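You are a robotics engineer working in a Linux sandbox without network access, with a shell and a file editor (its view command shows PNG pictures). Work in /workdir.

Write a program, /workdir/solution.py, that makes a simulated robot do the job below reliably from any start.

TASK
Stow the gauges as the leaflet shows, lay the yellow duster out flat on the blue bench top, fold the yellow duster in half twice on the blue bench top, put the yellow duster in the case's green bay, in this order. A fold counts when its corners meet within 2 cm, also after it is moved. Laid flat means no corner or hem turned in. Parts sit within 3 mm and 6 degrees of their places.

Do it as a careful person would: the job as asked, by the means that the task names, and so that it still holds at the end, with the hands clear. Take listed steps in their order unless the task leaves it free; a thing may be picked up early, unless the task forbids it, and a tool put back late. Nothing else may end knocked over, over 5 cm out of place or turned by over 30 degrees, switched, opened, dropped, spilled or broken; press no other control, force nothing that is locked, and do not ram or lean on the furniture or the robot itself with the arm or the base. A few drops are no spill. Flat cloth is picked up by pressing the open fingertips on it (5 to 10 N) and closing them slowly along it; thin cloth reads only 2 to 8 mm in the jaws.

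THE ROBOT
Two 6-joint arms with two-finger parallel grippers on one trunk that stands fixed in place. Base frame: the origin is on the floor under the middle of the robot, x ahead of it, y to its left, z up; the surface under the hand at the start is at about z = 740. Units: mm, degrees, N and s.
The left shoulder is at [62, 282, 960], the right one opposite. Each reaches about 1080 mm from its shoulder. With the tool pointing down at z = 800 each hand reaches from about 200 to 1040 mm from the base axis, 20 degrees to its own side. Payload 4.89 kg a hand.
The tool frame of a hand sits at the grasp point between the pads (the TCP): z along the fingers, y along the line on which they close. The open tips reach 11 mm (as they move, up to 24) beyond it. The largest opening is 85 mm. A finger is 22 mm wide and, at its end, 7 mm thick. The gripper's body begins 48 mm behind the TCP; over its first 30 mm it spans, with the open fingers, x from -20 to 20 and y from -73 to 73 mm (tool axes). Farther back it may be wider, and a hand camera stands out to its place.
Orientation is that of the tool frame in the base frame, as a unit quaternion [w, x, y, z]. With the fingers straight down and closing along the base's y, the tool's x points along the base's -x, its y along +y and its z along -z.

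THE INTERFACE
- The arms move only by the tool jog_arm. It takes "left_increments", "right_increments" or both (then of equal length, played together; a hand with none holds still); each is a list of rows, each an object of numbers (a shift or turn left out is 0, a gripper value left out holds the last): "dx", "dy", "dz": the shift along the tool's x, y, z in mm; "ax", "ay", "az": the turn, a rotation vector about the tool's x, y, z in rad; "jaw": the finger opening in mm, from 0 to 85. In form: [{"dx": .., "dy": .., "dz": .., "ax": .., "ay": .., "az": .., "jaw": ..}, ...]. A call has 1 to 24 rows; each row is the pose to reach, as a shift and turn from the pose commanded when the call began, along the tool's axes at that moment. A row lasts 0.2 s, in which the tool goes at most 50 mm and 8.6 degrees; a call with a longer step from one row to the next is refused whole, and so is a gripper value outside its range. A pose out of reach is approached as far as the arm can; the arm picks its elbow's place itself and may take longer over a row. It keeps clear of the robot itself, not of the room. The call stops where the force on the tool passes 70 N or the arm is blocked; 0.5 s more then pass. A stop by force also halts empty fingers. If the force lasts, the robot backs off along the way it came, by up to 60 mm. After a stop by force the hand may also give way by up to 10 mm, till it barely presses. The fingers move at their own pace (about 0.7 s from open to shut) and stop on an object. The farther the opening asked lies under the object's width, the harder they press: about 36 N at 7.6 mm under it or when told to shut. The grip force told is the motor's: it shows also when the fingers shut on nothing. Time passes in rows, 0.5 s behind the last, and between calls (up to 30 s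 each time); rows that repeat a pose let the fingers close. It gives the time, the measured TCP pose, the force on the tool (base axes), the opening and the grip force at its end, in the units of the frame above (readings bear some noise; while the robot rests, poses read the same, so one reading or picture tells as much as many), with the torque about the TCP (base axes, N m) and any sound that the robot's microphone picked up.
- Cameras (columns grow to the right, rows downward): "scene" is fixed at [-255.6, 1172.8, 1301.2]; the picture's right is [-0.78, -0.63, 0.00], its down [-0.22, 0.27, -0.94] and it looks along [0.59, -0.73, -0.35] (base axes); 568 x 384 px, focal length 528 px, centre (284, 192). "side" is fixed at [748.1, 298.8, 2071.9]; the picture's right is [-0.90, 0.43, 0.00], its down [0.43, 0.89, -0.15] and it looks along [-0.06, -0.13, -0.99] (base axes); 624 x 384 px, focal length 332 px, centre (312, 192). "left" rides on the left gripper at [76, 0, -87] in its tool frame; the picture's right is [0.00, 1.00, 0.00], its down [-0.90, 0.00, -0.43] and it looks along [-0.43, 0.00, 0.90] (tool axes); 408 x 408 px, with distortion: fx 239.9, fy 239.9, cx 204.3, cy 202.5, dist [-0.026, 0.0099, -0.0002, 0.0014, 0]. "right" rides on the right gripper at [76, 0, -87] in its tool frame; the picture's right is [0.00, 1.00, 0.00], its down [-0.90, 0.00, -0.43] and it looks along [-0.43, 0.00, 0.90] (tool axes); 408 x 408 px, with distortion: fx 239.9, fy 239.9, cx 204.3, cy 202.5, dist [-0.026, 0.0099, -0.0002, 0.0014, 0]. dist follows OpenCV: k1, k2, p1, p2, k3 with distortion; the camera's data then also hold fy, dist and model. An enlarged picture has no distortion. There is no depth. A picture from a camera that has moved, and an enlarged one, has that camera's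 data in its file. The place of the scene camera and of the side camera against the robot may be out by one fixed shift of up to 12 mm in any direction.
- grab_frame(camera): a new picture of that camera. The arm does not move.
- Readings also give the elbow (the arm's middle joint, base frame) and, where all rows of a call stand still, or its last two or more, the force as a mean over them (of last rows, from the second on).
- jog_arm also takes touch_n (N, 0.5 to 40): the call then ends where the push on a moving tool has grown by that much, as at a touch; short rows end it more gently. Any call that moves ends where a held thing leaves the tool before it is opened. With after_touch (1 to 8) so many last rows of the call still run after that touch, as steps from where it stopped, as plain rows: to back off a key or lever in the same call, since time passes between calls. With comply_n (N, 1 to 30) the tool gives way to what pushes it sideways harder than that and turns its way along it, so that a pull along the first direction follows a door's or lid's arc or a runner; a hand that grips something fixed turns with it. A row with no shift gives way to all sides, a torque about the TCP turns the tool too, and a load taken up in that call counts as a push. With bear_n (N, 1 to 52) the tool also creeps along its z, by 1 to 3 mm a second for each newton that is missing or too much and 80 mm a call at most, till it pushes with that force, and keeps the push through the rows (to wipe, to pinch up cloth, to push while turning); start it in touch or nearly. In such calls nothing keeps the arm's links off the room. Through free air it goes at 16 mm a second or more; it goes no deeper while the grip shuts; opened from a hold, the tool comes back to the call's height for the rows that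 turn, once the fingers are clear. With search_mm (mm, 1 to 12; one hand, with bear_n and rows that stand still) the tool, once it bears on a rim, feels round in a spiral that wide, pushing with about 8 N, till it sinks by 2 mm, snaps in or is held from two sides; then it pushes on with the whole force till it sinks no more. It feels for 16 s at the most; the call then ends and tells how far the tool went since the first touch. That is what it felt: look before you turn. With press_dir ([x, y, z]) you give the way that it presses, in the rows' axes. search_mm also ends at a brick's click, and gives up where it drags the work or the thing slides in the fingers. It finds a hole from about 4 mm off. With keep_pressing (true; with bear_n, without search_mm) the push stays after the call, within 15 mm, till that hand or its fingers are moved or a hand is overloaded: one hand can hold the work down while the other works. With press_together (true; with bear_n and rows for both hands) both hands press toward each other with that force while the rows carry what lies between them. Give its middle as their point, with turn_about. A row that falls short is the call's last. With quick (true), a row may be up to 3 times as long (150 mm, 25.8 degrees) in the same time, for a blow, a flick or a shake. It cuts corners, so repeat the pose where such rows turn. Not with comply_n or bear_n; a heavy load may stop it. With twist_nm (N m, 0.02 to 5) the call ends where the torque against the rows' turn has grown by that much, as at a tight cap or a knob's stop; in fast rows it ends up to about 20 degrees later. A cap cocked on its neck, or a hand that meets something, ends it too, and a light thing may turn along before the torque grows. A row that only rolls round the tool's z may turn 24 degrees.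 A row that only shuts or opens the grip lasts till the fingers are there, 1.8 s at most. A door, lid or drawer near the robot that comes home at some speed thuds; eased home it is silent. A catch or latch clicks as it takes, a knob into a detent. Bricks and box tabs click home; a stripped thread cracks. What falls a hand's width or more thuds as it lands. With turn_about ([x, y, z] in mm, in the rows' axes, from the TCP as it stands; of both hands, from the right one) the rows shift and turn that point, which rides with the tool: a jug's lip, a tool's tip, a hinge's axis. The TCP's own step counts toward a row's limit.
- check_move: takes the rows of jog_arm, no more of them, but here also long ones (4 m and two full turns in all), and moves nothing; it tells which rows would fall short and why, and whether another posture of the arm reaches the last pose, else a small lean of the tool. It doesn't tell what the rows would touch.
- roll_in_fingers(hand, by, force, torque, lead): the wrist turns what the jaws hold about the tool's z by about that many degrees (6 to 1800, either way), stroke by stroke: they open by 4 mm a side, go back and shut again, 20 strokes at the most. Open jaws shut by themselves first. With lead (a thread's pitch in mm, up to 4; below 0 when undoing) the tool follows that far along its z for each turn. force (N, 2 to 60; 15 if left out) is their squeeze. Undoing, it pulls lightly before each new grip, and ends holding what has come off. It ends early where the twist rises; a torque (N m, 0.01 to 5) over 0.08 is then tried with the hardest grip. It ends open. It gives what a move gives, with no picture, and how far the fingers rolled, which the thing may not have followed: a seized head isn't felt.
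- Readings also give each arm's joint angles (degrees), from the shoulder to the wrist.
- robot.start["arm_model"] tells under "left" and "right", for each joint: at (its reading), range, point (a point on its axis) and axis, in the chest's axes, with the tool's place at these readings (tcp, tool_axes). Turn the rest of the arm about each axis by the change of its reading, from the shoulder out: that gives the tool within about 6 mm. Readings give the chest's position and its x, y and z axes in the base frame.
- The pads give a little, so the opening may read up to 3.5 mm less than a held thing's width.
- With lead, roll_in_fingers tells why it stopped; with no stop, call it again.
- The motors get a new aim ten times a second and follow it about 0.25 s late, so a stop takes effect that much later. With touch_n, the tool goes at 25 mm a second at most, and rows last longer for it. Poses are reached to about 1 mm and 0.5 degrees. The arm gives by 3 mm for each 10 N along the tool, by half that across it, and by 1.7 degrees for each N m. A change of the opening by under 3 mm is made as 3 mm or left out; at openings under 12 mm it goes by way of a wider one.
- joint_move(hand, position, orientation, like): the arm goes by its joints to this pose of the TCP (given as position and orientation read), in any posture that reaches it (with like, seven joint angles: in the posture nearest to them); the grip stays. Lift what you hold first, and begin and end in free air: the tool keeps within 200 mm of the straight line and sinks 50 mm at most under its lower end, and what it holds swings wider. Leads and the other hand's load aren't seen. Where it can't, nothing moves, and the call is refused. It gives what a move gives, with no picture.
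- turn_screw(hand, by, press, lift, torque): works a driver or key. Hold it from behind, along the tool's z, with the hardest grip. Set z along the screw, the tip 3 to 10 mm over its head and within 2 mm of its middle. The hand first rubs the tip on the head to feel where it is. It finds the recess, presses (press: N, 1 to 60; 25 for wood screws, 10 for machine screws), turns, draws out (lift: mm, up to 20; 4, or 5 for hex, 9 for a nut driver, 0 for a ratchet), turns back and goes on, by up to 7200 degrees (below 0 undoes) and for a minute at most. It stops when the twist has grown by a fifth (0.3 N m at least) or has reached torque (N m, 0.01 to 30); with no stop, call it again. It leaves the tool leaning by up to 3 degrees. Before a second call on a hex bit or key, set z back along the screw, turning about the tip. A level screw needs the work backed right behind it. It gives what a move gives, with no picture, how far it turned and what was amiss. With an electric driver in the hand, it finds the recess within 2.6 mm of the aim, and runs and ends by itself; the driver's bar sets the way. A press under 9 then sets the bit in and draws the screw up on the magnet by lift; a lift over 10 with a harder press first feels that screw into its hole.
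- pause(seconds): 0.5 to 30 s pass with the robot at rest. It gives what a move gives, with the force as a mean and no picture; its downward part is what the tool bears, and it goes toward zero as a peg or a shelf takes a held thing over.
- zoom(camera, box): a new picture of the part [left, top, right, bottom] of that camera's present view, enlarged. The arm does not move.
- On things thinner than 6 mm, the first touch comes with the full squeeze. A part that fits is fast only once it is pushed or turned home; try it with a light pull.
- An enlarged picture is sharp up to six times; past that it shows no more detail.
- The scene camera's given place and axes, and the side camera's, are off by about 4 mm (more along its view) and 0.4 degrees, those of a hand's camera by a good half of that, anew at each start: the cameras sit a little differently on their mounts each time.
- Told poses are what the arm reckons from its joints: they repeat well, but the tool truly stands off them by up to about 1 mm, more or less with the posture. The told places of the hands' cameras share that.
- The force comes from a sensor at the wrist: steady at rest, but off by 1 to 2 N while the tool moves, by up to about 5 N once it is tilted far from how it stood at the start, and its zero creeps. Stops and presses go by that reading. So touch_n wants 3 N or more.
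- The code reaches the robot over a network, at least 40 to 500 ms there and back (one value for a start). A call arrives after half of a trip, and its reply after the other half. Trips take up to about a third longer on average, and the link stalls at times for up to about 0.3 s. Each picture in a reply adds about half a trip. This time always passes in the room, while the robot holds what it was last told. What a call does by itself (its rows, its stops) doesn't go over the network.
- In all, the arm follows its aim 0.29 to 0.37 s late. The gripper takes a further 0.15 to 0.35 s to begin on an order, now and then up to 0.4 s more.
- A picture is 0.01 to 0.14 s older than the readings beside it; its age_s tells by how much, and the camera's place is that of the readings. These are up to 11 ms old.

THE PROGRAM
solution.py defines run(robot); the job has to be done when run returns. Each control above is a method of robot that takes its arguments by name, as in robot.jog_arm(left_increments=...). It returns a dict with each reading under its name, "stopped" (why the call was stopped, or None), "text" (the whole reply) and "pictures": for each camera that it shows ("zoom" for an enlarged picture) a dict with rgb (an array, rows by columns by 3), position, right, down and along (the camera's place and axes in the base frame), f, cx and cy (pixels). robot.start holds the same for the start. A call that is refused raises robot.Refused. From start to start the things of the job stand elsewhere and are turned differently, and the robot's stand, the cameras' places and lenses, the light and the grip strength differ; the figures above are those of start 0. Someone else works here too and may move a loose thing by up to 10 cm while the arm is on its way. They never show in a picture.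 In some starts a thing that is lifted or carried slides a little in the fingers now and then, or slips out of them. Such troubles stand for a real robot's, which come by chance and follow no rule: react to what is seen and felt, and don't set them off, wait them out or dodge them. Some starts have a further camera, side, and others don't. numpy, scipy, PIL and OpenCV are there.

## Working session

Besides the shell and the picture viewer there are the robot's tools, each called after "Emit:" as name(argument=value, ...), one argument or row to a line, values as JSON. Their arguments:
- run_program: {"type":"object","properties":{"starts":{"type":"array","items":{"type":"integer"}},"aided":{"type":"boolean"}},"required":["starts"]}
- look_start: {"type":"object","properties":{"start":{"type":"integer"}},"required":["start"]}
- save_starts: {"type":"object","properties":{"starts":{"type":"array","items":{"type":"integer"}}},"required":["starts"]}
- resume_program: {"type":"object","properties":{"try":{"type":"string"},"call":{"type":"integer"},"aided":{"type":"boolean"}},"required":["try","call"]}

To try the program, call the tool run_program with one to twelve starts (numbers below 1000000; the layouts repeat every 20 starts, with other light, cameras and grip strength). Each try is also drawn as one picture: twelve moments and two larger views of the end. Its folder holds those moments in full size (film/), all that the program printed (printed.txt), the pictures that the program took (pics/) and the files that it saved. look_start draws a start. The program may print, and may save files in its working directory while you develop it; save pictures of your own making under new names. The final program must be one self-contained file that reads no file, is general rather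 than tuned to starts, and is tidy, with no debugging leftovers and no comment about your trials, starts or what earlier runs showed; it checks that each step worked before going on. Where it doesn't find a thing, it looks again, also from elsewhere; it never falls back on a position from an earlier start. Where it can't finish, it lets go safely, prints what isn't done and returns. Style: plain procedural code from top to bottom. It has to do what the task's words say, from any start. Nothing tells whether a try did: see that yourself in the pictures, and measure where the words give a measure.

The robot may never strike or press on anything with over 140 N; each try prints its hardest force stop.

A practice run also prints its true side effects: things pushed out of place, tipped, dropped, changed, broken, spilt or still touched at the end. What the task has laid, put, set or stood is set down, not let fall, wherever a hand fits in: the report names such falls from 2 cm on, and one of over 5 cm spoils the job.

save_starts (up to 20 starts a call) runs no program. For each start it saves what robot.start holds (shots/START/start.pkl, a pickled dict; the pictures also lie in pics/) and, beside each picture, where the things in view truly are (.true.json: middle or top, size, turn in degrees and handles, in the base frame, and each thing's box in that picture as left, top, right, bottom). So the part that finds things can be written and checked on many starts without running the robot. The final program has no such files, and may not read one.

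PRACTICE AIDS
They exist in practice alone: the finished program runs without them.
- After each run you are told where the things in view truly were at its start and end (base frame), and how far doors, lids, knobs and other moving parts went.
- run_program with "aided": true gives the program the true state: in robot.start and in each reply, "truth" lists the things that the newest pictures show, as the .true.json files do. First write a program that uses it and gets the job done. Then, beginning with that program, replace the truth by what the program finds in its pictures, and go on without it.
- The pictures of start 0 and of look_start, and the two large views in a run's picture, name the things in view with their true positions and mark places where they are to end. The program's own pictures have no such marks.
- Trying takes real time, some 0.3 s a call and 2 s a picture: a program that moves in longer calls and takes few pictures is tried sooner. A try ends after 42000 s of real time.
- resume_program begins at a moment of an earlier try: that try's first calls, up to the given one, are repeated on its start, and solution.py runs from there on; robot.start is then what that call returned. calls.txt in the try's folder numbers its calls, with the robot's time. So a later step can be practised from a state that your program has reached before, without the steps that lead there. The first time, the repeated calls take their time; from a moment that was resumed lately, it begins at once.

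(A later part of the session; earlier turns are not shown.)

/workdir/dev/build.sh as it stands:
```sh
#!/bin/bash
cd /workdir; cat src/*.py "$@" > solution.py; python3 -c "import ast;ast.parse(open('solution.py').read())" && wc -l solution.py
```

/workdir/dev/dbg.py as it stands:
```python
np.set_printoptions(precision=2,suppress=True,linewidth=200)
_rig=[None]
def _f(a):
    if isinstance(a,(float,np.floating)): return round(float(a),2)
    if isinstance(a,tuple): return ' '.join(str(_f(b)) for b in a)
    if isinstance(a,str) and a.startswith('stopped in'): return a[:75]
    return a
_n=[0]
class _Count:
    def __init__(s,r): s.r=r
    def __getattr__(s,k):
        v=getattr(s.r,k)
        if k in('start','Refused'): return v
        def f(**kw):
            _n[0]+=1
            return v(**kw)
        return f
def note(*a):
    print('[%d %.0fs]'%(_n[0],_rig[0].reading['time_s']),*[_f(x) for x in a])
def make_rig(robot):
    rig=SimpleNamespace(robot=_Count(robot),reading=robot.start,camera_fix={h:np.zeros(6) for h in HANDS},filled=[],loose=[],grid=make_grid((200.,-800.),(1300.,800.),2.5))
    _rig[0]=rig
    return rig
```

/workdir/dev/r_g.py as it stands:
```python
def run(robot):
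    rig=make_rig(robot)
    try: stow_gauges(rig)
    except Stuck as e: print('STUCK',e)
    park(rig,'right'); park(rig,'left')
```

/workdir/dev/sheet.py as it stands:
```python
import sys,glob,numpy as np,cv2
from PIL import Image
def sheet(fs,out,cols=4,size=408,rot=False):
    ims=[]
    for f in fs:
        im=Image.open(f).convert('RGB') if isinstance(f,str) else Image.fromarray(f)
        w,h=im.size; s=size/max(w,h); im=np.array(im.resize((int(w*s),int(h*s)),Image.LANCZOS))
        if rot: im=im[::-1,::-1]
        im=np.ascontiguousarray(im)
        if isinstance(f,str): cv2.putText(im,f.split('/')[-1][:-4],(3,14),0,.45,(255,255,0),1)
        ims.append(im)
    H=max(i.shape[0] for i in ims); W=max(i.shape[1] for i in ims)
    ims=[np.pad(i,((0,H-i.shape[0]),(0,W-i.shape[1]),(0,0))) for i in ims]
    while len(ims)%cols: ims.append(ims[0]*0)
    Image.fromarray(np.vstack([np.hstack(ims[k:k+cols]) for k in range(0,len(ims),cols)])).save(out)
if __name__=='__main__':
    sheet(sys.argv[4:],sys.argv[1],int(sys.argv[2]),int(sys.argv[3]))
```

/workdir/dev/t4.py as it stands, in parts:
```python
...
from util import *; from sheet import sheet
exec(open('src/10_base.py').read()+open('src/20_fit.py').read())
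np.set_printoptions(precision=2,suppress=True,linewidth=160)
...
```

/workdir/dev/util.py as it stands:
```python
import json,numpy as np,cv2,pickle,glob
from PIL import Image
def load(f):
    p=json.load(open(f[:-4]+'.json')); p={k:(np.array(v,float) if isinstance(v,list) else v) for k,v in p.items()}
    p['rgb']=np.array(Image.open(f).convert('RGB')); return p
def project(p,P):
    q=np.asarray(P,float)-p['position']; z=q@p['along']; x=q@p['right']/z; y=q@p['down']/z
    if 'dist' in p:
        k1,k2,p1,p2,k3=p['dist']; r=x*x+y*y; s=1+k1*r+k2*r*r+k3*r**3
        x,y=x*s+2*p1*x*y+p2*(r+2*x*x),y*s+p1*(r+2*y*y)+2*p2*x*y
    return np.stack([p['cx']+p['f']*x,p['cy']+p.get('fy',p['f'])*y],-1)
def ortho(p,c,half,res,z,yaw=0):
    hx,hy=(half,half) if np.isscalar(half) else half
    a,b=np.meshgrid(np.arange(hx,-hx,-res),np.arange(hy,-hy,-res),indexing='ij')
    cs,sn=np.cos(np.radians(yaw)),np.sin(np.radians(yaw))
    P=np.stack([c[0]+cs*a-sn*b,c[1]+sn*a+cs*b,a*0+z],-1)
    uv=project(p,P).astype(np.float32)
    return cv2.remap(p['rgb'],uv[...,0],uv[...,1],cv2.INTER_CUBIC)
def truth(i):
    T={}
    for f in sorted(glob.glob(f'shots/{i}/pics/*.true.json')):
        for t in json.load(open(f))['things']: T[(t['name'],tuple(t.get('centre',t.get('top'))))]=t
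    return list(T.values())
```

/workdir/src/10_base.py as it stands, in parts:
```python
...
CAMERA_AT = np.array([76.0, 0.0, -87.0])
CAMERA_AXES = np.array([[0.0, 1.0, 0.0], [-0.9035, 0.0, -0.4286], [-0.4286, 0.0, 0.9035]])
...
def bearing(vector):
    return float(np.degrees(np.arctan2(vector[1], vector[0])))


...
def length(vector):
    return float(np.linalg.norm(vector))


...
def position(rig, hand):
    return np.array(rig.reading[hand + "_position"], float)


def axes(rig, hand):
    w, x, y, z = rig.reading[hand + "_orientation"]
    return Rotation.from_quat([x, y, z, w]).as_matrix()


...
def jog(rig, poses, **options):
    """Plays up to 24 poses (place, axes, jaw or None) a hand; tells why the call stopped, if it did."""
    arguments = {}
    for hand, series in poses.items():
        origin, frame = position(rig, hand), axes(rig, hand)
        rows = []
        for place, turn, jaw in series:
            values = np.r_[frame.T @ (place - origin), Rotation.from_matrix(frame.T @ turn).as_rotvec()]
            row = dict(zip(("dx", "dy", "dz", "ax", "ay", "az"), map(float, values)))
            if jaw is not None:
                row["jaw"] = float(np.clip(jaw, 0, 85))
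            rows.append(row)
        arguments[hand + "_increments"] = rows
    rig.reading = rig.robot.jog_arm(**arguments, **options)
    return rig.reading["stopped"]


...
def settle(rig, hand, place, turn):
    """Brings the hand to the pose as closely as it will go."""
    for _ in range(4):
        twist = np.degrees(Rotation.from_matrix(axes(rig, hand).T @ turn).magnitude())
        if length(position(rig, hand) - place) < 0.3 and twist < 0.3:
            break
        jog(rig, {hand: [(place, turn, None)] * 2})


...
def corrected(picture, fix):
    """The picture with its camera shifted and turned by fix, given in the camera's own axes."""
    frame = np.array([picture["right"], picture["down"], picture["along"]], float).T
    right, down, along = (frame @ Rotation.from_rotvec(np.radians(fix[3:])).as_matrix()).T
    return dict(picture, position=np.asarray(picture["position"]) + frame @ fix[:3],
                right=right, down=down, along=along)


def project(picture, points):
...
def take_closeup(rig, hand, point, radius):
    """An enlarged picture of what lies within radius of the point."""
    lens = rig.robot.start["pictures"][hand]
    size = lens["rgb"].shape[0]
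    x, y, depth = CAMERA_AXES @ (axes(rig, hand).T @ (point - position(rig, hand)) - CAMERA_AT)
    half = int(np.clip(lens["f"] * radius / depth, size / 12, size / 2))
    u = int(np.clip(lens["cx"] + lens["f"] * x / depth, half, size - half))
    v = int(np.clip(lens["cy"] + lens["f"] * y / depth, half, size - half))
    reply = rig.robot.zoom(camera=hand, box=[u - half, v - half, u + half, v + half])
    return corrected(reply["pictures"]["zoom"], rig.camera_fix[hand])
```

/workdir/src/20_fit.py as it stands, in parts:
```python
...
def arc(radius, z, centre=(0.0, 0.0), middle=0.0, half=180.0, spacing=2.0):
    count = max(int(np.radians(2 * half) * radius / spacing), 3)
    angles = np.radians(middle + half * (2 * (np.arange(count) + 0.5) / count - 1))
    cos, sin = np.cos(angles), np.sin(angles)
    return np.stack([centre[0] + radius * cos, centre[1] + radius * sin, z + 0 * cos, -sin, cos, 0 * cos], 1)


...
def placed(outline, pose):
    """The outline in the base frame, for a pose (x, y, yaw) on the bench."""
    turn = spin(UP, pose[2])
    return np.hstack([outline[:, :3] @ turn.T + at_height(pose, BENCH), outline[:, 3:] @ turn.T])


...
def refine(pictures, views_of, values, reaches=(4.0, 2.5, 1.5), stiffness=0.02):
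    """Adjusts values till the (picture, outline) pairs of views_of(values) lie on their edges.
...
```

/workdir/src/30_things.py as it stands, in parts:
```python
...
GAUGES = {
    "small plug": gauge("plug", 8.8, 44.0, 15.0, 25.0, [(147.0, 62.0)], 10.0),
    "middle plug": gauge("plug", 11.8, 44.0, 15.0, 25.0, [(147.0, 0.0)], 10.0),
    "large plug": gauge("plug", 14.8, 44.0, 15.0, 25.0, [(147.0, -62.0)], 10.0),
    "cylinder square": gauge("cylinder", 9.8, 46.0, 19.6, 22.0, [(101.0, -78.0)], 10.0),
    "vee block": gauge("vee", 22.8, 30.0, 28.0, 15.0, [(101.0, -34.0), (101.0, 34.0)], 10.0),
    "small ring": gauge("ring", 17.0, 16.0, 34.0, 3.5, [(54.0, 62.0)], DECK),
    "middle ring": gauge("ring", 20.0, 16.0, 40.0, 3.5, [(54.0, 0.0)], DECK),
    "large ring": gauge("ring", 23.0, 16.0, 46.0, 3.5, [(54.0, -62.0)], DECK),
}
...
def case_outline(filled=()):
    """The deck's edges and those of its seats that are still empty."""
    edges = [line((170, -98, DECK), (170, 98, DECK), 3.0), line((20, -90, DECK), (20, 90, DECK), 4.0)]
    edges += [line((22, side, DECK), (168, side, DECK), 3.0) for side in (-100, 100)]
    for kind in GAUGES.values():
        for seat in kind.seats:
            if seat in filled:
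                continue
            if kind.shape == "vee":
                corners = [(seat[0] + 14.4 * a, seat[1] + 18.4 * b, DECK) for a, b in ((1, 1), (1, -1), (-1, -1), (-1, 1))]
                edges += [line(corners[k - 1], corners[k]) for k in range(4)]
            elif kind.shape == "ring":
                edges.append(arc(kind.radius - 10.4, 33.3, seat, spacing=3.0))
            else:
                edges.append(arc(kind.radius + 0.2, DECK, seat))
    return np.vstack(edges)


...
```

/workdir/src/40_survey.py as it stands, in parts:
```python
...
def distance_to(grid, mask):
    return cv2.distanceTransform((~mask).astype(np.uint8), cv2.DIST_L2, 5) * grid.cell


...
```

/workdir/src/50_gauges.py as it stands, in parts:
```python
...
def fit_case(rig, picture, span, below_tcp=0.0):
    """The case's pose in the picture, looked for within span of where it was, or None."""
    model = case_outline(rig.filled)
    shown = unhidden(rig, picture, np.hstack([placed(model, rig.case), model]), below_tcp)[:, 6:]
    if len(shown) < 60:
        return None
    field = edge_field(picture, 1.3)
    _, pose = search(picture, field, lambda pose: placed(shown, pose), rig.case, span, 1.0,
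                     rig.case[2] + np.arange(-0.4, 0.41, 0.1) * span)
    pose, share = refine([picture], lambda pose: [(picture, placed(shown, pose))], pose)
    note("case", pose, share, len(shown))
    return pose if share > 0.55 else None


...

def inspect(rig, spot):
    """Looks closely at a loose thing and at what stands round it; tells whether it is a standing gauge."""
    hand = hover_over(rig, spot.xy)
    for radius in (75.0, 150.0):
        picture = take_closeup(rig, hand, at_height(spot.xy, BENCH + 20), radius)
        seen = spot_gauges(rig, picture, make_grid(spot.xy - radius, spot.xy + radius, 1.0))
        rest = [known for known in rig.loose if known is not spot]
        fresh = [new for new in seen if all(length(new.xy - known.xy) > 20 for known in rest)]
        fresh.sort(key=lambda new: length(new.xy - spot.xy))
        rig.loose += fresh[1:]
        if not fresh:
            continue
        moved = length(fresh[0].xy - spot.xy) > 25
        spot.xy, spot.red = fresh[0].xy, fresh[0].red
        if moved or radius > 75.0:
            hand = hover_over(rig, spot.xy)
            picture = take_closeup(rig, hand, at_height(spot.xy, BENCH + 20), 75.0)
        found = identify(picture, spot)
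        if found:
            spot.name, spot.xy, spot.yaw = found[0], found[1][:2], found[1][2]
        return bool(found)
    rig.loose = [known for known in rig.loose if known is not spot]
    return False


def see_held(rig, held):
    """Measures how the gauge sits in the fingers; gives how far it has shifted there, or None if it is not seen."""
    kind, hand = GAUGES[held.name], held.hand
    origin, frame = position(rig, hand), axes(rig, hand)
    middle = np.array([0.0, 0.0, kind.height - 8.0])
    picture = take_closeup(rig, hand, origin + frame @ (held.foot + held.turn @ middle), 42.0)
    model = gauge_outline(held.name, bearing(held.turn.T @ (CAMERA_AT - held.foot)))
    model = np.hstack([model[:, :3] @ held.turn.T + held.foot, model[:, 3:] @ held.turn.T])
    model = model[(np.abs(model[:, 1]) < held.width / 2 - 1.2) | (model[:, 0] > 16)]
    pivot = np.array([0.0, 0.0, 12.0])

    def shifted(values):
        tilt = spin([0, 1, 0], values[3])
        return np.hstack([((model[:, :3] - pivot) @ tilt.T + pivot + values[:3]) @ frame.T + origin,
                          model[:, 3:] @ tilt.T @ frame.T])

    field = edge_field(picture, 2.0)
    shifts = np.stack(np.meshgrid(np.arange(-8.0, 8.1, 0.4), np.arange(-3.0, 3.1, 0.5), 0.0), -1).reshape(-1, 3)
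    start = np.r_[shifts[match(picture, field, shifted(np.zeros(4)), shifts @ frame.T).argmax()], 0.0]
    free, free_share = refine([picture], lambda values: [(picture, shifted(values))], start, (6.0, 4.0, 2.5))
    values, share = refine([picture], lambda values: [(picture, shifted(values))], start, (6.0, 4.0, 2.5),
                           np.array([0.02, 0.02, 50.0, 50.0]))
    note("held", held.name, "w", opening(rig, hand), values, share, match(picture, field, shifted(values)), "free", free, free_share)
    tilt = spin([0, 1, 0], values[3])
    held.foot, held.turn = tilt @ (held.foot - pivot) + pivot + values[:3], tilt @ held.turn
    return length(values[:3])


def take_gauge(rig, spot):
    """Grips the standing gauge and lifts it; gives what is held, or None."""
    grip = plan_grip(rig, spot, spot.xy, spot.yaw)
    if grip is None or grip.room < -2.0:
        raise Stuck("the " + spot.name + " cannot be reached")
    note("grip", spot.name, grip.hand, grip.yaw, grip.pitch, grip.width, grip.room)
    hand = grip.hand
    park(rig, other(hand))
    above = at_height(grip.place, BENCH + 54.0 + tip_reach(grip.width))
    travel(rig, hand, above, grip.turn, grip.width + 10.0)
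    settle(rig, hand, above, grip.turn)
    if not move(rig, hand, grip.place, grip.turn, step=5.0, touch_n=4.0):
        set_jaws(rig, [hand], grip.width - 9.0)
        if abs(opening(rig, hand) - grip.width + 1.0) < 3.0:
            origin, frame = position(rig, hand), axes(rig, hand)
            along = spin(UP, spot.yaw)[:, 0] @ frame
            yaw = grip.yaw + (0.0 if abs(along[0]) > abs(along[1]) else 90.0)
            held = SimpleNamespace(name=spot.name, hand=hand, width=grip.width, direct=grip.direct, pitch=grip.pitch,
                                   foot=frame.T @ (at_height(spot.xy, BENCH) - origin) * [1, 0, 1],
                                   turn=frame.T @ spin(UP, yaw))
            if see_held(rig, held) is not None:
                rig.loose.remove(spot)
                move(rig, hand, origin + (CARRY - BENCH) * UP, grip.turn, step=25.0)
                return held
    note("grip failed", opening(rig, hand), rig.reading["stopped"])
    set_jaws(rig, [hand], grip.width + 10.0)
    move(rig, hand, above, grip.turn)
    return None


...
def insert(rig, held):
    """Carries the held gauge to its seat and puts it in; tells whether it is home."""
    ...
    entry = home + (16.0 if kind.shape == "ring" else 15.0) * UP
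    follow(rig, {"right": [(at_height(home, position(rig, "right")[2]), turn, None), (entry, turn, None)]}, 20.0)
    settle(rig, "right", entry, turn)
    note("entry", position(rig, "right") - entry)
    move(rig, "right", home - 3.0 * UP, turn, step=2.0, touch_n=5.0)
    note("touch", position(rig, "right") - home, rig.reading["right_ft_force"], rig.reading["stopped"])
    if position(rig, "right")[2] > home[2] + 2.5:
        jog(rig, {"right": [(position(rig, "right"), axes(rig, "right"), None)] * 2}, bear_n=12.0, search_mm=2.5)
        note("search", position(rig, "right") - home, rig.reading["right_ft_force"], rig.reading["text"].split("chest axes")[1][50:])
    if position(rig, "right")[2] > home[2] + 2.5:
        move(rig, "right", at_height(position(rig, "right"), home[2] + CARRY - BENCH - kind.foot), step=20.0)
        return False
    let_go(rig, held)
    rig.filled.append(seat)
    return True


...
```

```bash
cd /workdir; python3 - <<'E'
s=open('src/50_gauges.py').read()
s=s.replace("                rig.loose.remove(spot)\n","                forget(rig, spot)\n")
s=s.replace("    rig.loose = [known for known in rig.loose if known is not spot]\n    return False","    forget(rig, spot)\n    return False")
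s=s.replace('''def inspect(rig, spot):''','''def forget(rig, spot):
    rig.loose = [known for known in rig.loose if known is not spot]


def inspect(rig, spot):''')
s=s.replace('''    note("held",''','''    show("held", picture, shifted(values), shifted(free))
    note("held",''')
s=s.replace('''    note("case", pose''','''    show("case", picture, placed(shown, pose))
    note("case", pose''')
open('src/50_gauges.py','w').write(s)
s=open('src/40_survey.py').read()
s=s.replace("cv2.distanceTransform((~mask).astype(np.uint8), cv2.DIST_L2, 5) * grid.cell","np.minimum(cv2.distanceTransform((~mask).astype(np.uint8), cv2.DIST_L2, 5), 1e4) * grid.cell")
open('src/40_survey.py','w').write(s)
E
cat >> dev/dbg.py <<'E'
def show(tag,p,*outs):
    im=cv2.resize(p['rgb'],None,fx=1.5,fy=1.5,interpolation=cv2.INTER_CUBIC)
    for o,c in zip(outs,((0,255,0),(255,255,0),(255,0,255))):
        for u,v in project(p,np.asarray(o)[:,:3]): cv2.circle(im,(int((u+.5)*1.5),int((v+.5)*1.5)),1,c,-1)
    cv2.imwrite('d%03d_%s.jpg'%(_n[0],tag),im[...,::-1])
E
sed -i 's/^def note(\*a):/_log=open("log.txt","w",buffering=1)\ndef note(*a):/; s/for x in a\])$/for x in a],file=_log)/' dev/dbg.py
dev/build.sh dev/dbg.py dev/r_g.py
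```

```text
963 solution.py
```

Emit:
run_program(
  starts=[4],
)

```text
start 4: the program ran to its end; ended at 366 s after 245 calls; force stops 0; side effects: none; picture: runs/007_start4/film.png
truly, at the start (base frame, mm): small setting ring middle [580.0, -391.0, 748.0], turned 80.0 degrees; small master plug middle [671.0, 78.0, 762.0], turned -5.0 degrees; middle setting ring middle [750.0, -312.0, 748.0], turned -102.0 degrees; middle master plug middle [713.0, 3.0, 762.0], turned 23.0 degrees; large setting ring middle [733.0, -388.0, 748.0], turned -25.0 degrees; large master plug middle [804.0, 79.0, 762.0], turned -121.0 degrees; small vee block middle [648.0, 4.0, 755.0], turned 168.0 degrees; small vee block middle [584.0, 21.0, 755.0], turned -154.0 degrees; cylinder square middle [830.0, -87.0, 763.0], turned -147.0 degrees; yellow duster middle [634.0, 384.0, 757.0], its own corners [[671.0, 438.0, 743.0], [717.0, 382.0, 761.0], [628.0, 259.0, 741.0], [541.0, 448.0, 741.0]], 38% lying open; blue bench top top [800.0, 40.0, 740.0], turned -90.0 degrees; case's green bay top [554.0, -160.0, 750.0], turned -88.0 degrees; wooden case middle [625.0, -157.0, 757.0], turned -88.0 degrees; leaflet middle [1008.0, 19.0, 873.0], turned -96.0 degrees
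truly, at the end (base frame, mm): small setting ring middle [675.0, -92.0, 770.0], turned 79.0 degrees; small master plug middle [769.0, -90.0, 772.0], turned -5.0 degrees; middle setting ring middle [677.0, -151.0, 770.0], turned -131.0 degrees; middle master plug middle [772.0, -151.0, 772.0], turned 24.0 degrees; large setting ring middle [680.0, -217.0, 770.0], turned -27.0 degrees; large master plug middle [774.0, -213.0, 772.0], turned -120.0 degrees; small vee block middle [724.0, -119.0, 765.0], turned 92.0 degrees; small vee block middle [727.0, -187.0, 765.0], turned 92.0 degrees; cylinder square middle [729.0, -231.0, 773.0], turned -147.0 degrees; yellow duster middle [634.0, 384.0, 757.0], its own corners [[671.0, 438.0, 743.0], [717.0, 382.0, 761.0], [628.0, 259.0, 741.0], [541.0, 448.0, 741.0]], 38% lying open; blue bench top top [800.0, 40.0, 740.0], turned -90.0 degrees; case's green bay top [554.0, -160.0, 750.0], turned -88.0 degrees
```

```bash
cd /workdir; cut -c1-190 runs/007_start4/log.txt | head -80; python3 dev/sheet.py v/a.png 6 310 runs/007_start4/d*held.jpg
```

```text
[16 23s] case [ 622.38 -155.87    2.46] 0.92 332
[18 27s] case [ 623.16 -157.79    2.31] 0.82 536
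[20 30s] case [ 625.27 -157.88    2.26] 0.93 380
[20 30s] calibration [ 624.36 -155.81    2.07    1.94    0.3    -0.65   -0.25   -0.09    0.26] 0.93
[22 34s] identify [669.94  79.58] 0.85 small plug [670.67  79.4    0.  ]
[22 34s] grip small plug right 0.0 0.0 15.0 45.93
[30 44s] held small plug w 15.0 [ 0.03  1.22 -0.   -0.  ] 0.84 [0.7] free [-1.04  1.14  1.14 -1.63] 0.95
[33 48s] held small plug w 15.0 [-0.72  0.32  0.   -0.  ] 0.65 [0.76] free [ 0.19  0.34 -0.95 -2.27] 0.9
[34 48s] case [ 624.23 -155.55    2.07] 0.86 174
[36 51s] entry [ 0.17 -0.08 -0.11]
[37 54s] touch [ 0.17  0.02 -0.31] [0.3, -0.8, 0.7] stopped in row 9 (right hand): the force on the tool changed by as much as 
[42 64s] identify [803.66  80.31] 0.88 large plug [804.53  80.21   0.  ]
[42 64s] grip large plug left 0.0 0.0 15.0 81.99
[50 75s] held large plug w 15.0 [-0.78  1.08  0.   -0.  ] 0.68 [0.84] free [ 0.42  1.08 -1.75 -2.42] 0.93
[58 92s] identify [725.64  87.99] 0.89 large plug [725.94  87.86   0.  ]
[58 92s] grip large plug right 0.0 0.0 15.0 46.72
[66 102s] held large plug w 15.0 [ 0.21  1.26 -0.   -0.  ] 0.93 [0.79] free [ 0.4   1.26 -0.27 -0.33] 0.93
[69 106s] held large plug w 15.0 [-0.01 -0.66 -0.   -0.  ] 0.98 [0.8] free [-1.31 -0.73  1.42 -1.66] 0.98
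[70 106s] case [ 624.31 -156.02    2.03] 0.88 241
[75 113s] entry [-0.38 -0.14  0.1 ]
[76 116s] touch [-0.18  0.06  0.3 ] [0.2, -1.9, 0.2] stopped in row 10 (right hand): the force on the tool changed by as much as
[80 122s] identify [712.09   4.65] 0.89 middle plug [712.44   4.42   0.  ]
[80 122s] grip middle plug right 0.0 0.0 15.0 37.33
[88 133s] held middle plug w 15.0 [ 0.29  0.86 -0.   -0.  ] 0.85 [0.8] free [-0.92  0.83  1.35 -1.69] 0.95
[91 136s] held middle plug w 15.0 [-0.16  0.34 -0.    0.  ] 0.95 [0.71] free [-1.51  0.25  1.48 -1.49] 0.95
[92 136s] case [ 624.15 -155.63    2.03] 0.83 243
[97 143s] entry [-0.56  0.14  0.2 ]
[98 146s] touch [-0.06  0.34 -0.1 ] [-0.1, -1.6, 1.3] stopped in row 10 (right hand): the force on the tool changed by as much as
[109 159s] identify [928.22 231.34] 0.3 vee block [933.06 220.28  84.48]
[112 168s] identify [586.78  21.17] 0.96 vee block [583.    22.12  26.  ]
[112 168s] grip vee block right 26.0 0.0 28.0 19.34
[120 179s] held vee block w 27.9 [ 0.39  1.42  0.   -0.  ] 0.99 [0.95] free [ 0.2   1.41  0.3  -0.52] 1.0
[123 184s] held vee block w 27.9 [ 0.46 -1.94  0.   -0.  ] 0.87 [0.76] free [-0.16 -2.    0.99 -0.84] 0.97
[124 184s] case [ 624.42 -156.41    2.09] 0.87 187
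[129 191s] entry [-0.29 -0.19  0.2 ]
[130 194s] touch [0.21 0.51 0.  ] [0.7, -1.3, -2.4] stopped in row 10 (right hand): the force on the tool changed by as much as
[134 200s] identify [649.82   5.2 ] 0.94 vee block [646.95   4.91 167.74]
[134 200s] grip vee block right -12.26 0.0 28.0 32.48
[139 208s] held vee block w 27.9 [ 0.08  1.03 -0.   -0.  ] 0.98 [0.88] free [-0.    1.03  0.14 -0.49] 1.0
[142 213s] held vee block w 27.9 [-0.26 -1.34 -0.   -0.  ] 0.93 [0.73] free [-0.37 -1.35  0.18 -0.54] 0.93
[143 213s] case [ 624.4  -156.2     2.09] 0.91 116
[148 220s] entry [-0.56 -0.36  0.1 ]
[149 222s] touch [-0.36  0.24  0.1 ] [0.2, -1.6, -2.9] stopped in row 10 (right hand): the force on the tool changed by as much as
[153 229s] identify [835.16 -86.34] 0.88 cylinder square [829.2  -86.06   0.  ]
[153 229s] grip cylinder square right 0.0 0.0 19.6 25.42
[161 240s] held cylinder square w 20.1 [-0.23  1.53  0.    0.  ] 0.9 [0.86] free [-0.75  1.59  0.62  0.38] 0.93
[164 243s] held cylinder square w 20.1 [ 0.11 -0.04 -0.    0.  ] 0.73 [0.88] free [-0.07 -0.03  0.18  0.32] 0.8
[165 243s] case [ 624.52 -155.96    2.07] 0.79 129
[170 250s] entry [-0.56 -0.54 -0.11]
[171 253s] touch [ 0.14  0.16 -0.11] [0.0, -0.8, 0.4] stopped in row 9 (right hand): the force on the tool changed by as much as 
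[175 258s] identify [ 887.8  -174.19] 0.31 vee block [ 894.7  -161.71   83.7 ]
[177 260s] identify [ 748.67 -311.64] 0.93 middle ring [ 749.01 -311.47    0.  ]
[177 260s] grip middle ring right 30.0 0.0 40.0 18.52
[185 273s] held middle ring w 40.1 [ 0.51  1.19 -0.01 -0.  ] 0.92 [0.91] free [ 0.64  1.19 -0.16 -0.24] 0.93
[188 276s] held middle ring w 40.1 [ 0.18 -0.01 -0.01 -0.  ] 0.91 [0.82] free [ 0.36 -0.01 -0.27 -0.21] 0.92
[189 276s] case [ 624.15 -155.93    2.05] 0.67 123
[194 284s] entry [ 0.15 -0.36 -0.38]
[195 285s] touch [-0.45 -0.46 13.12] [0.3, -1.5, -0.5] stopped in row 5 (right hand): the force on the tool changed by as much as 
[196 290s] search [-1.45  3.84 -1.18] [-0.1, -1.2, 0.5] 0.0, 1.0]]
stopped in row 2 (right hand): it sank and bears again, or is held from two sides; the commanded pose is now the measured one
[200 295s] identify [ 731.26 -387.53] 0.93 large ring [ 731.75 -387.35    0.  ]
[200 295s] grip large ring right 0.0 0.0 46.0 95.76
[208 307s] held large ring w 45.9 [ 0.2   1.25 -0.   -0.  ] 0.9 [0.9] free [ 0.17  1.25  0.07 -0.27] 0.92
[211 311s] held large ring w 45.9 [-0.05 -0.03  0.28 -0.  ] 0.94 [0.82] free [-0.08 -0.03  0.35 -0.11] 0.96
[212 311s] case [ 624.27 -155.81    2.04] 0.83 87
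[217 318s] entry [-0.24 -0.08  0.12]
[218 320s] touch [-0.74 -0.08  6.72] [0.1, -0.7, 0.5] stopped in row 7 (right hand): the force on the tool changed by as much as 
[219 324s] search [-1.54 -0.18 -0.98] [-0.8, -1.3, 1.4] 0.0, 1.0]]
stopped in row 2 (right hand): it sank and bears again, or is held from two sides; the commanded pose is now the measured one
[223 329s] identify [ 573.35 -390.17] 0.93 small ring [ 579.18 -390.08    0.  ]
[223 329s] grip small ring right 0.0 0.0 34.0 99.0
[231 342s] held small ring w 33.3 [ 0.44  0.53 -0.   -0.  ] 0.89 [0.88] free [ 0.46  0.53 -0.01 -0.16] 0.9
[234 346s] held small ring w 33.3 [0.08 0.96 0.   0.  ] 0.91 [0.86] free [-0.1   0.95  0.27 -0.16] 0.92
[235 346s] case [ 624.12 -155.68    2.09] 0.88 72
[240 354s] entry [ 0.33  0.24 -0.29]
[241 355s] touch [ 0.33  0.34 13.01] [0.4, -0.9, 0.5] stopped in row 4 (right hand): the force on the tool changed by as much as 
[242 360s] search [-2.37  1.64 -0.39] [-0.7, -1.5, 2.1] 0]]
stopped in row 2 (right hand): it sank and bears again, or is held from two sides; the commanded pose is now the measured one
```

View /workdir/v/a.png

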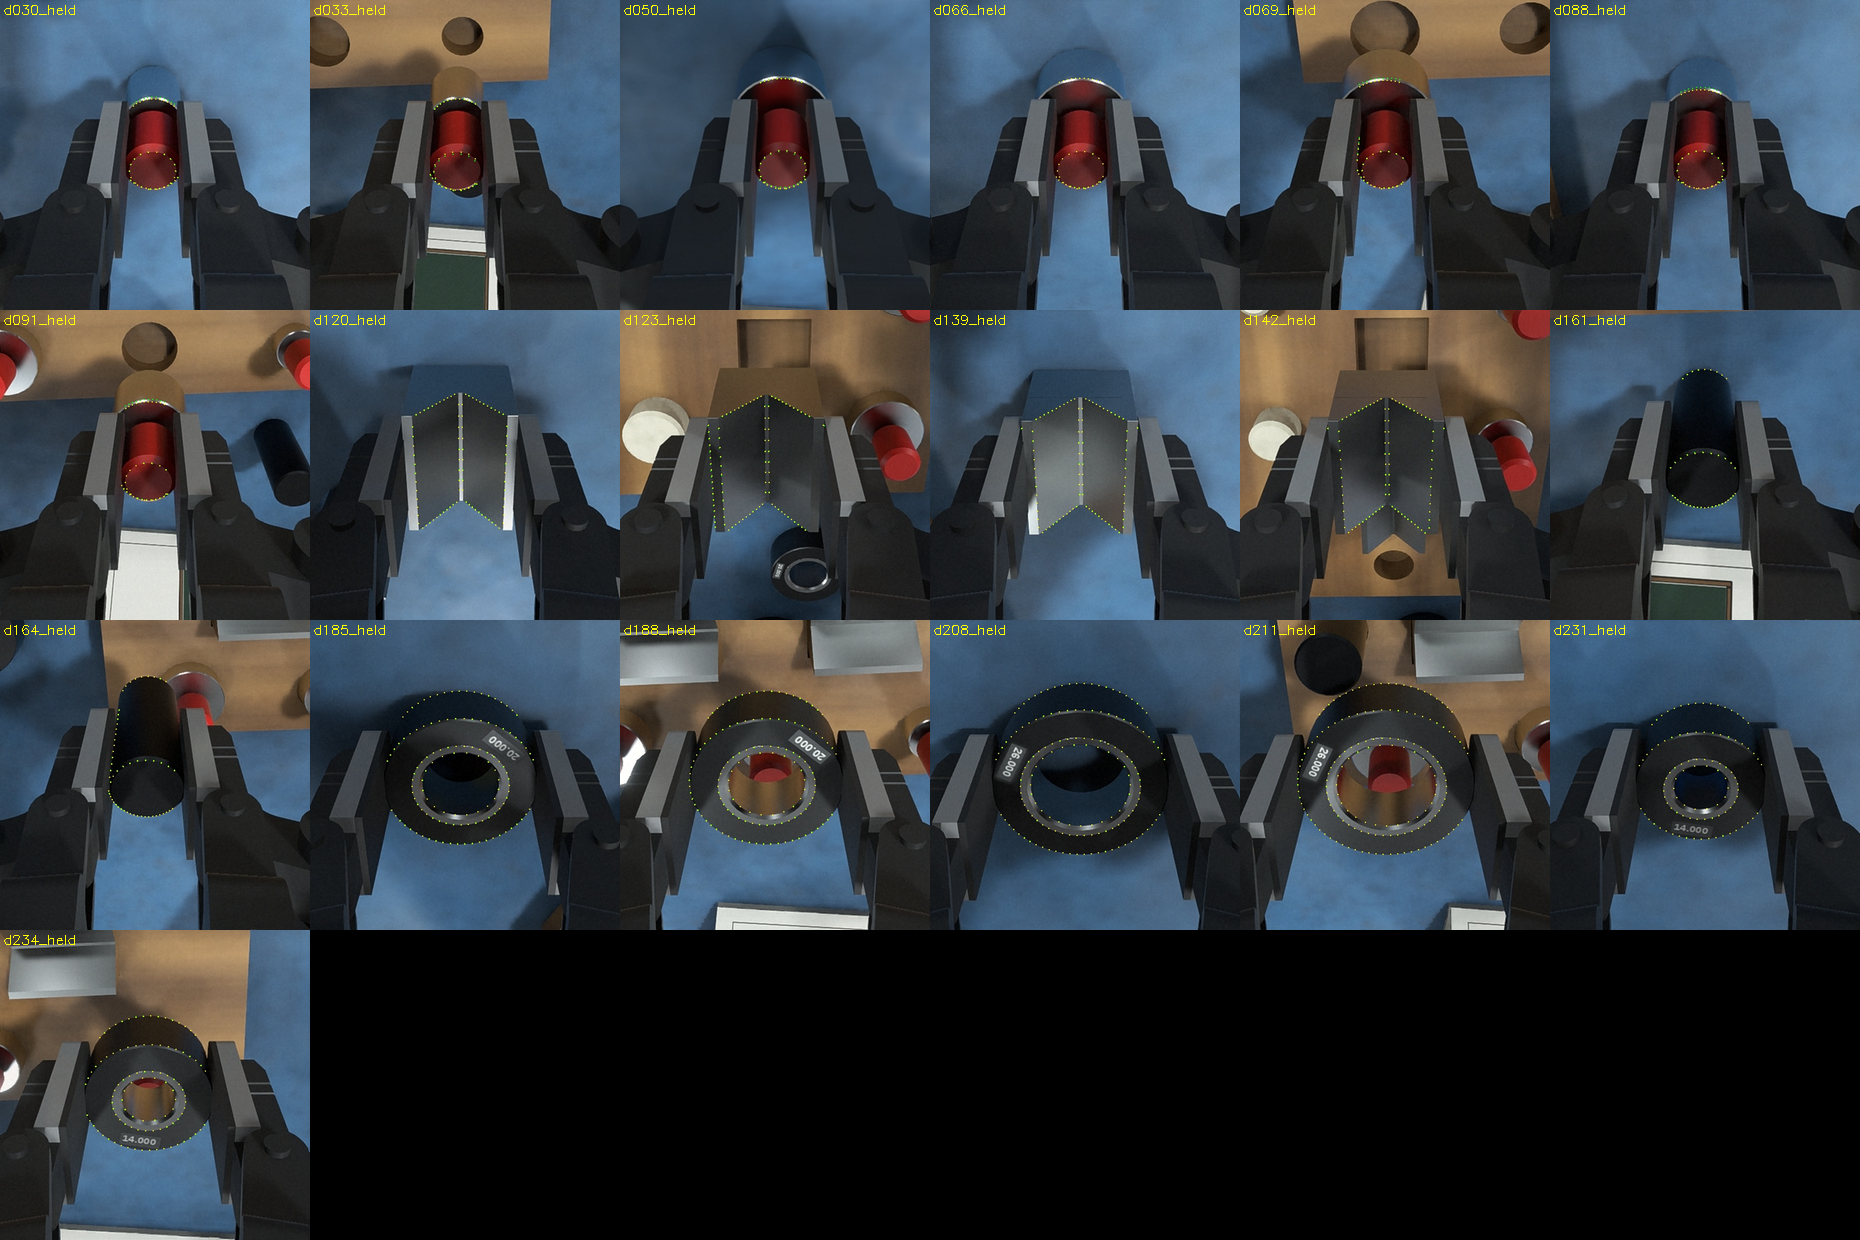

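```bash
cd /workdir; cat > dev/t6.py <<'E'
import sys; sys.path.insert(0,'dev')
from util import *; from sheet import sheet
exec(''.join(open(f).read() for f in sorted(glob.glob('src/[1-3]*.py'))))
np.set_printoptions(precision=2,suppress=True,linewidth=160)
pegs=[k.seats[0] for k in GAUGES.values() if k.shape=='ring']
O=case_outline(pegs)
def draw(p,o,s=3):
    im=cv2.resize(p['rgb'],None,fx=s,fy=s,interpolation=cv2.INTER_CUBIC)
    for u,v in project(p,o[:,:3]): cv2.circle(im,(int((u+.5)*s),int((v+.5)*s)),1,(0,255,0),-1)
    return im
for f,pics,x in (('4',[load(f) for f in sorted(glob.glob('runs/004_start4/pics/*zoom.png'))[:4]],[623.8,-156.1,2.12,2.1,.95,-.5,-.1,-.1,.15]),('7',[load(f) for f in sorted(glob.glob('runs/007_start4/pics/*zoom.png'))[:3]],[624.36,-155.81,2.07,1.94,.3,-.65,-.25,-.09,.26])):
    x,sh=refine(pics,lambda x:[(corrected(p,x[3:9]),placed(O,x[:3])) for p in pics],x,(2,1.5),np.array([0,0,0,.2,.2,.2,6,6,6])); print(x,sh)
    cs=[corrected(p,x[3:]) for p in pics]
    for (u,v,r) in ((53,63,6.6),(53,3.5,9.6),(53,-62,12.6)):
        def vw(q):
            out=[]
            for c in cs:
                view=bearing(c['position'][:2]-(x[:2]+[u,v]))-x[2]
                out.append((c,placed(np.vstack([arc(r,q[3],(0,0),view+180,80,1)*[q[2]/r,q[2]/r,1,1,1,1],arc(r,q[3],(0,0),view,70,1)*[q[2]/r,q[2]/r,1,1,1,1]])+[q[0],q[1],0,0,0,0],x[:3])))
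            return out
        q,sh=refine(cs,vw,[u,v,r,34],(2,1.5,1)); print('  ',q,sh)
ims=[ortho(c,x[:2]+[53,0],(22,85),.1,775,x[2]) for c in cs]
for im in ims:
    for v in (63,3.5,-62): cv2.drawMarker(im,(int(850-v*10),220),(255,0,0),0,30)
sheet(ims,'v/a.png',1,1400)
E
python3 dev/t6.py
```

```text
[ 623.99 -156.18    2.16    1.75    0.55   -0.67   -0.13   -0.1     0.14] 0.9114255765199162
   [52.03 63.89  6.8  33.58] 0.75
   [52.05  3.99  9.82 33.47] 0.9795918367346939
   [ 52.01 -61.88  12.79  33.59] 0.8269230769230769
[ 624.37 -155.73    2.04    2.08    0.67   -0.55   -0.16   -0.12    0.27] 0.9916142557651991
   [52.1  63.96  6.8  33.6 ] 1.0
   [52.11  3.99  9.8  33.4 ] 0.9931972789115646
   [ 52.06 -62.04  12.82  33.11] 0.9794871794871794
```

View /workdir/v/a.png

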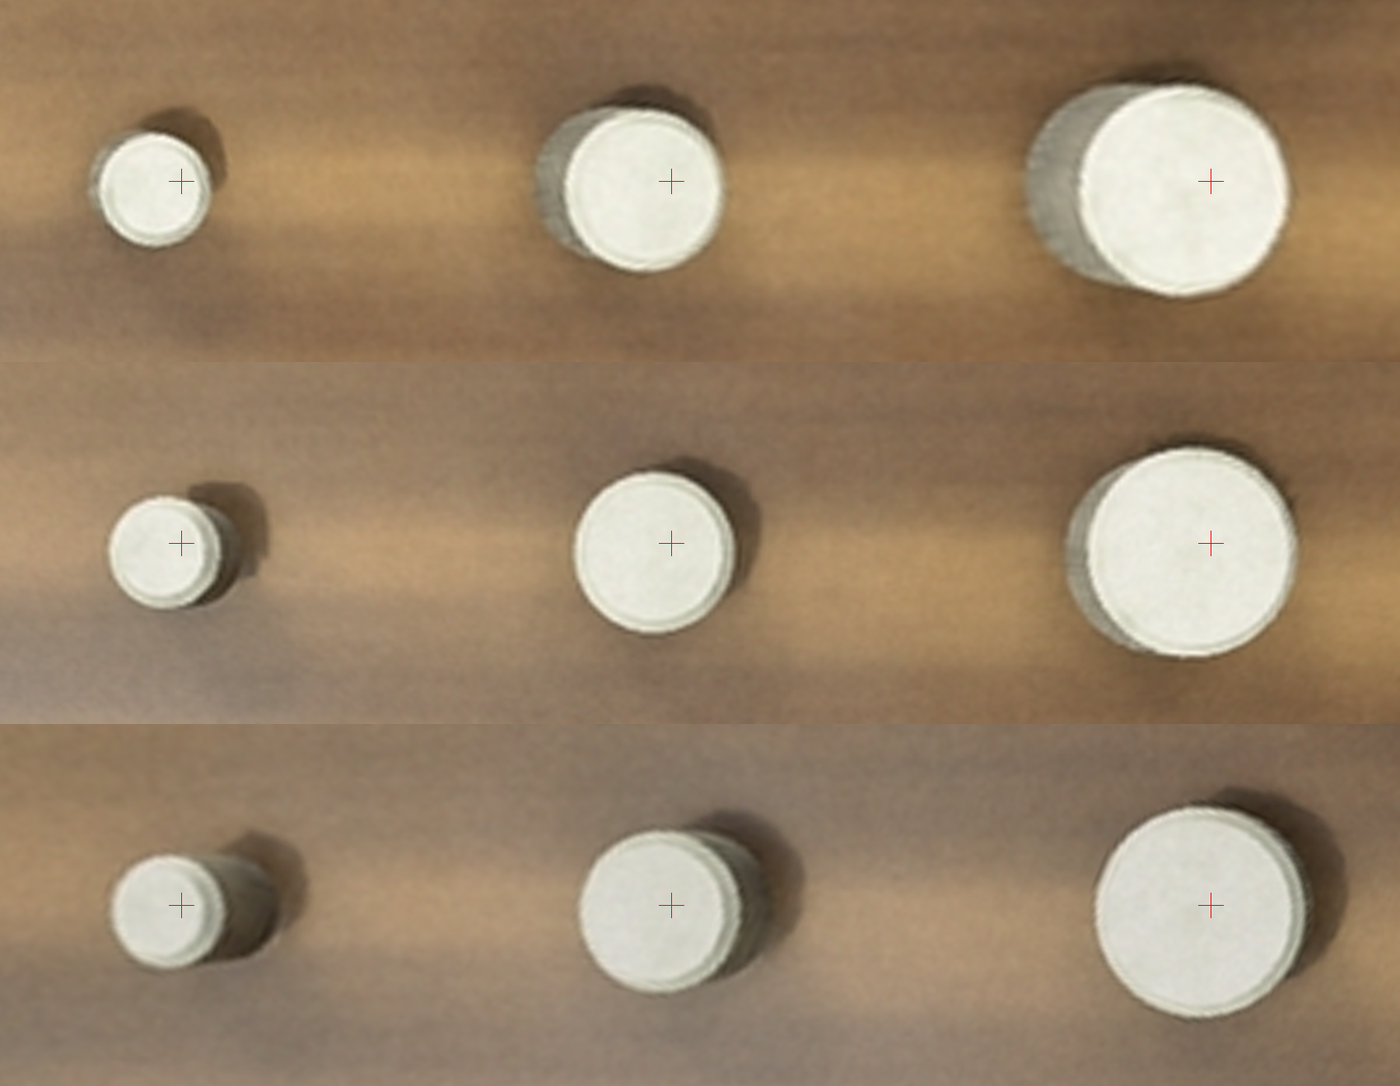

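```bash
cd /workdir; python3 - <<'E'
s=open('src/30_things.py').read()
s=s.replace("(54.0, 62.0)","(52.0, 64.0)").replace("(54.0, 0.0)","(52.0, 4.0)").replace("(54.0, -62.0)","(52.0, -62.0)").replace("kind.radius - 10.4, 33.3","kind.radius - 10.2, 33.5")
open('src/30_things.py','w').write(s)
s=open('src/10_base.py').read()
s=s.replace('''        if length(position(rig, hand) - place) < 0.3 and twist < 0.3:''','''        note("   settle", position(rig, hand) - place, twist)
        if length(position(rig, hand) - place) < 0.4 and twist < 0.3:''').replace("for _ in range(4):\n        twist","for _ in range(3):\n        twist")
s=s.replace('''    return corrected(reply["pictures"]["zoom"]''','''    _p = reply["pictures"]["zoom"]; _R = np.array([_p["right"], _p["down"], _p["along"]]).T @ CAMERA_AXES
    note("   mount", hand, _p["position"] - position(rig, hand) - _R @ CAMERA_AT, "yaw", bearing(-_R[:, 0]), position(rig, hand), np.degrees(Rotation.from_matrix(axes(rig, hand).T @ _R).as_rotvec()))
    return corrected(reply["pictures"]["zoom"]''')
open('src/10_base.py','w').write(s)
s=open('src/50_gauges.py').read()
s=s.replace("    settle(rig, hand, above, grip.turn)\n","")
s=s.replace('''rig.reading["text"].split("chest axes")[1][50:]''','''rig.reading["stopped"]''')
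open('src/50_gauges.py','w').write(s)
E
dev/build.sh dev/dbg.py dev/r_g.py
```

```text
965 solution.py
```

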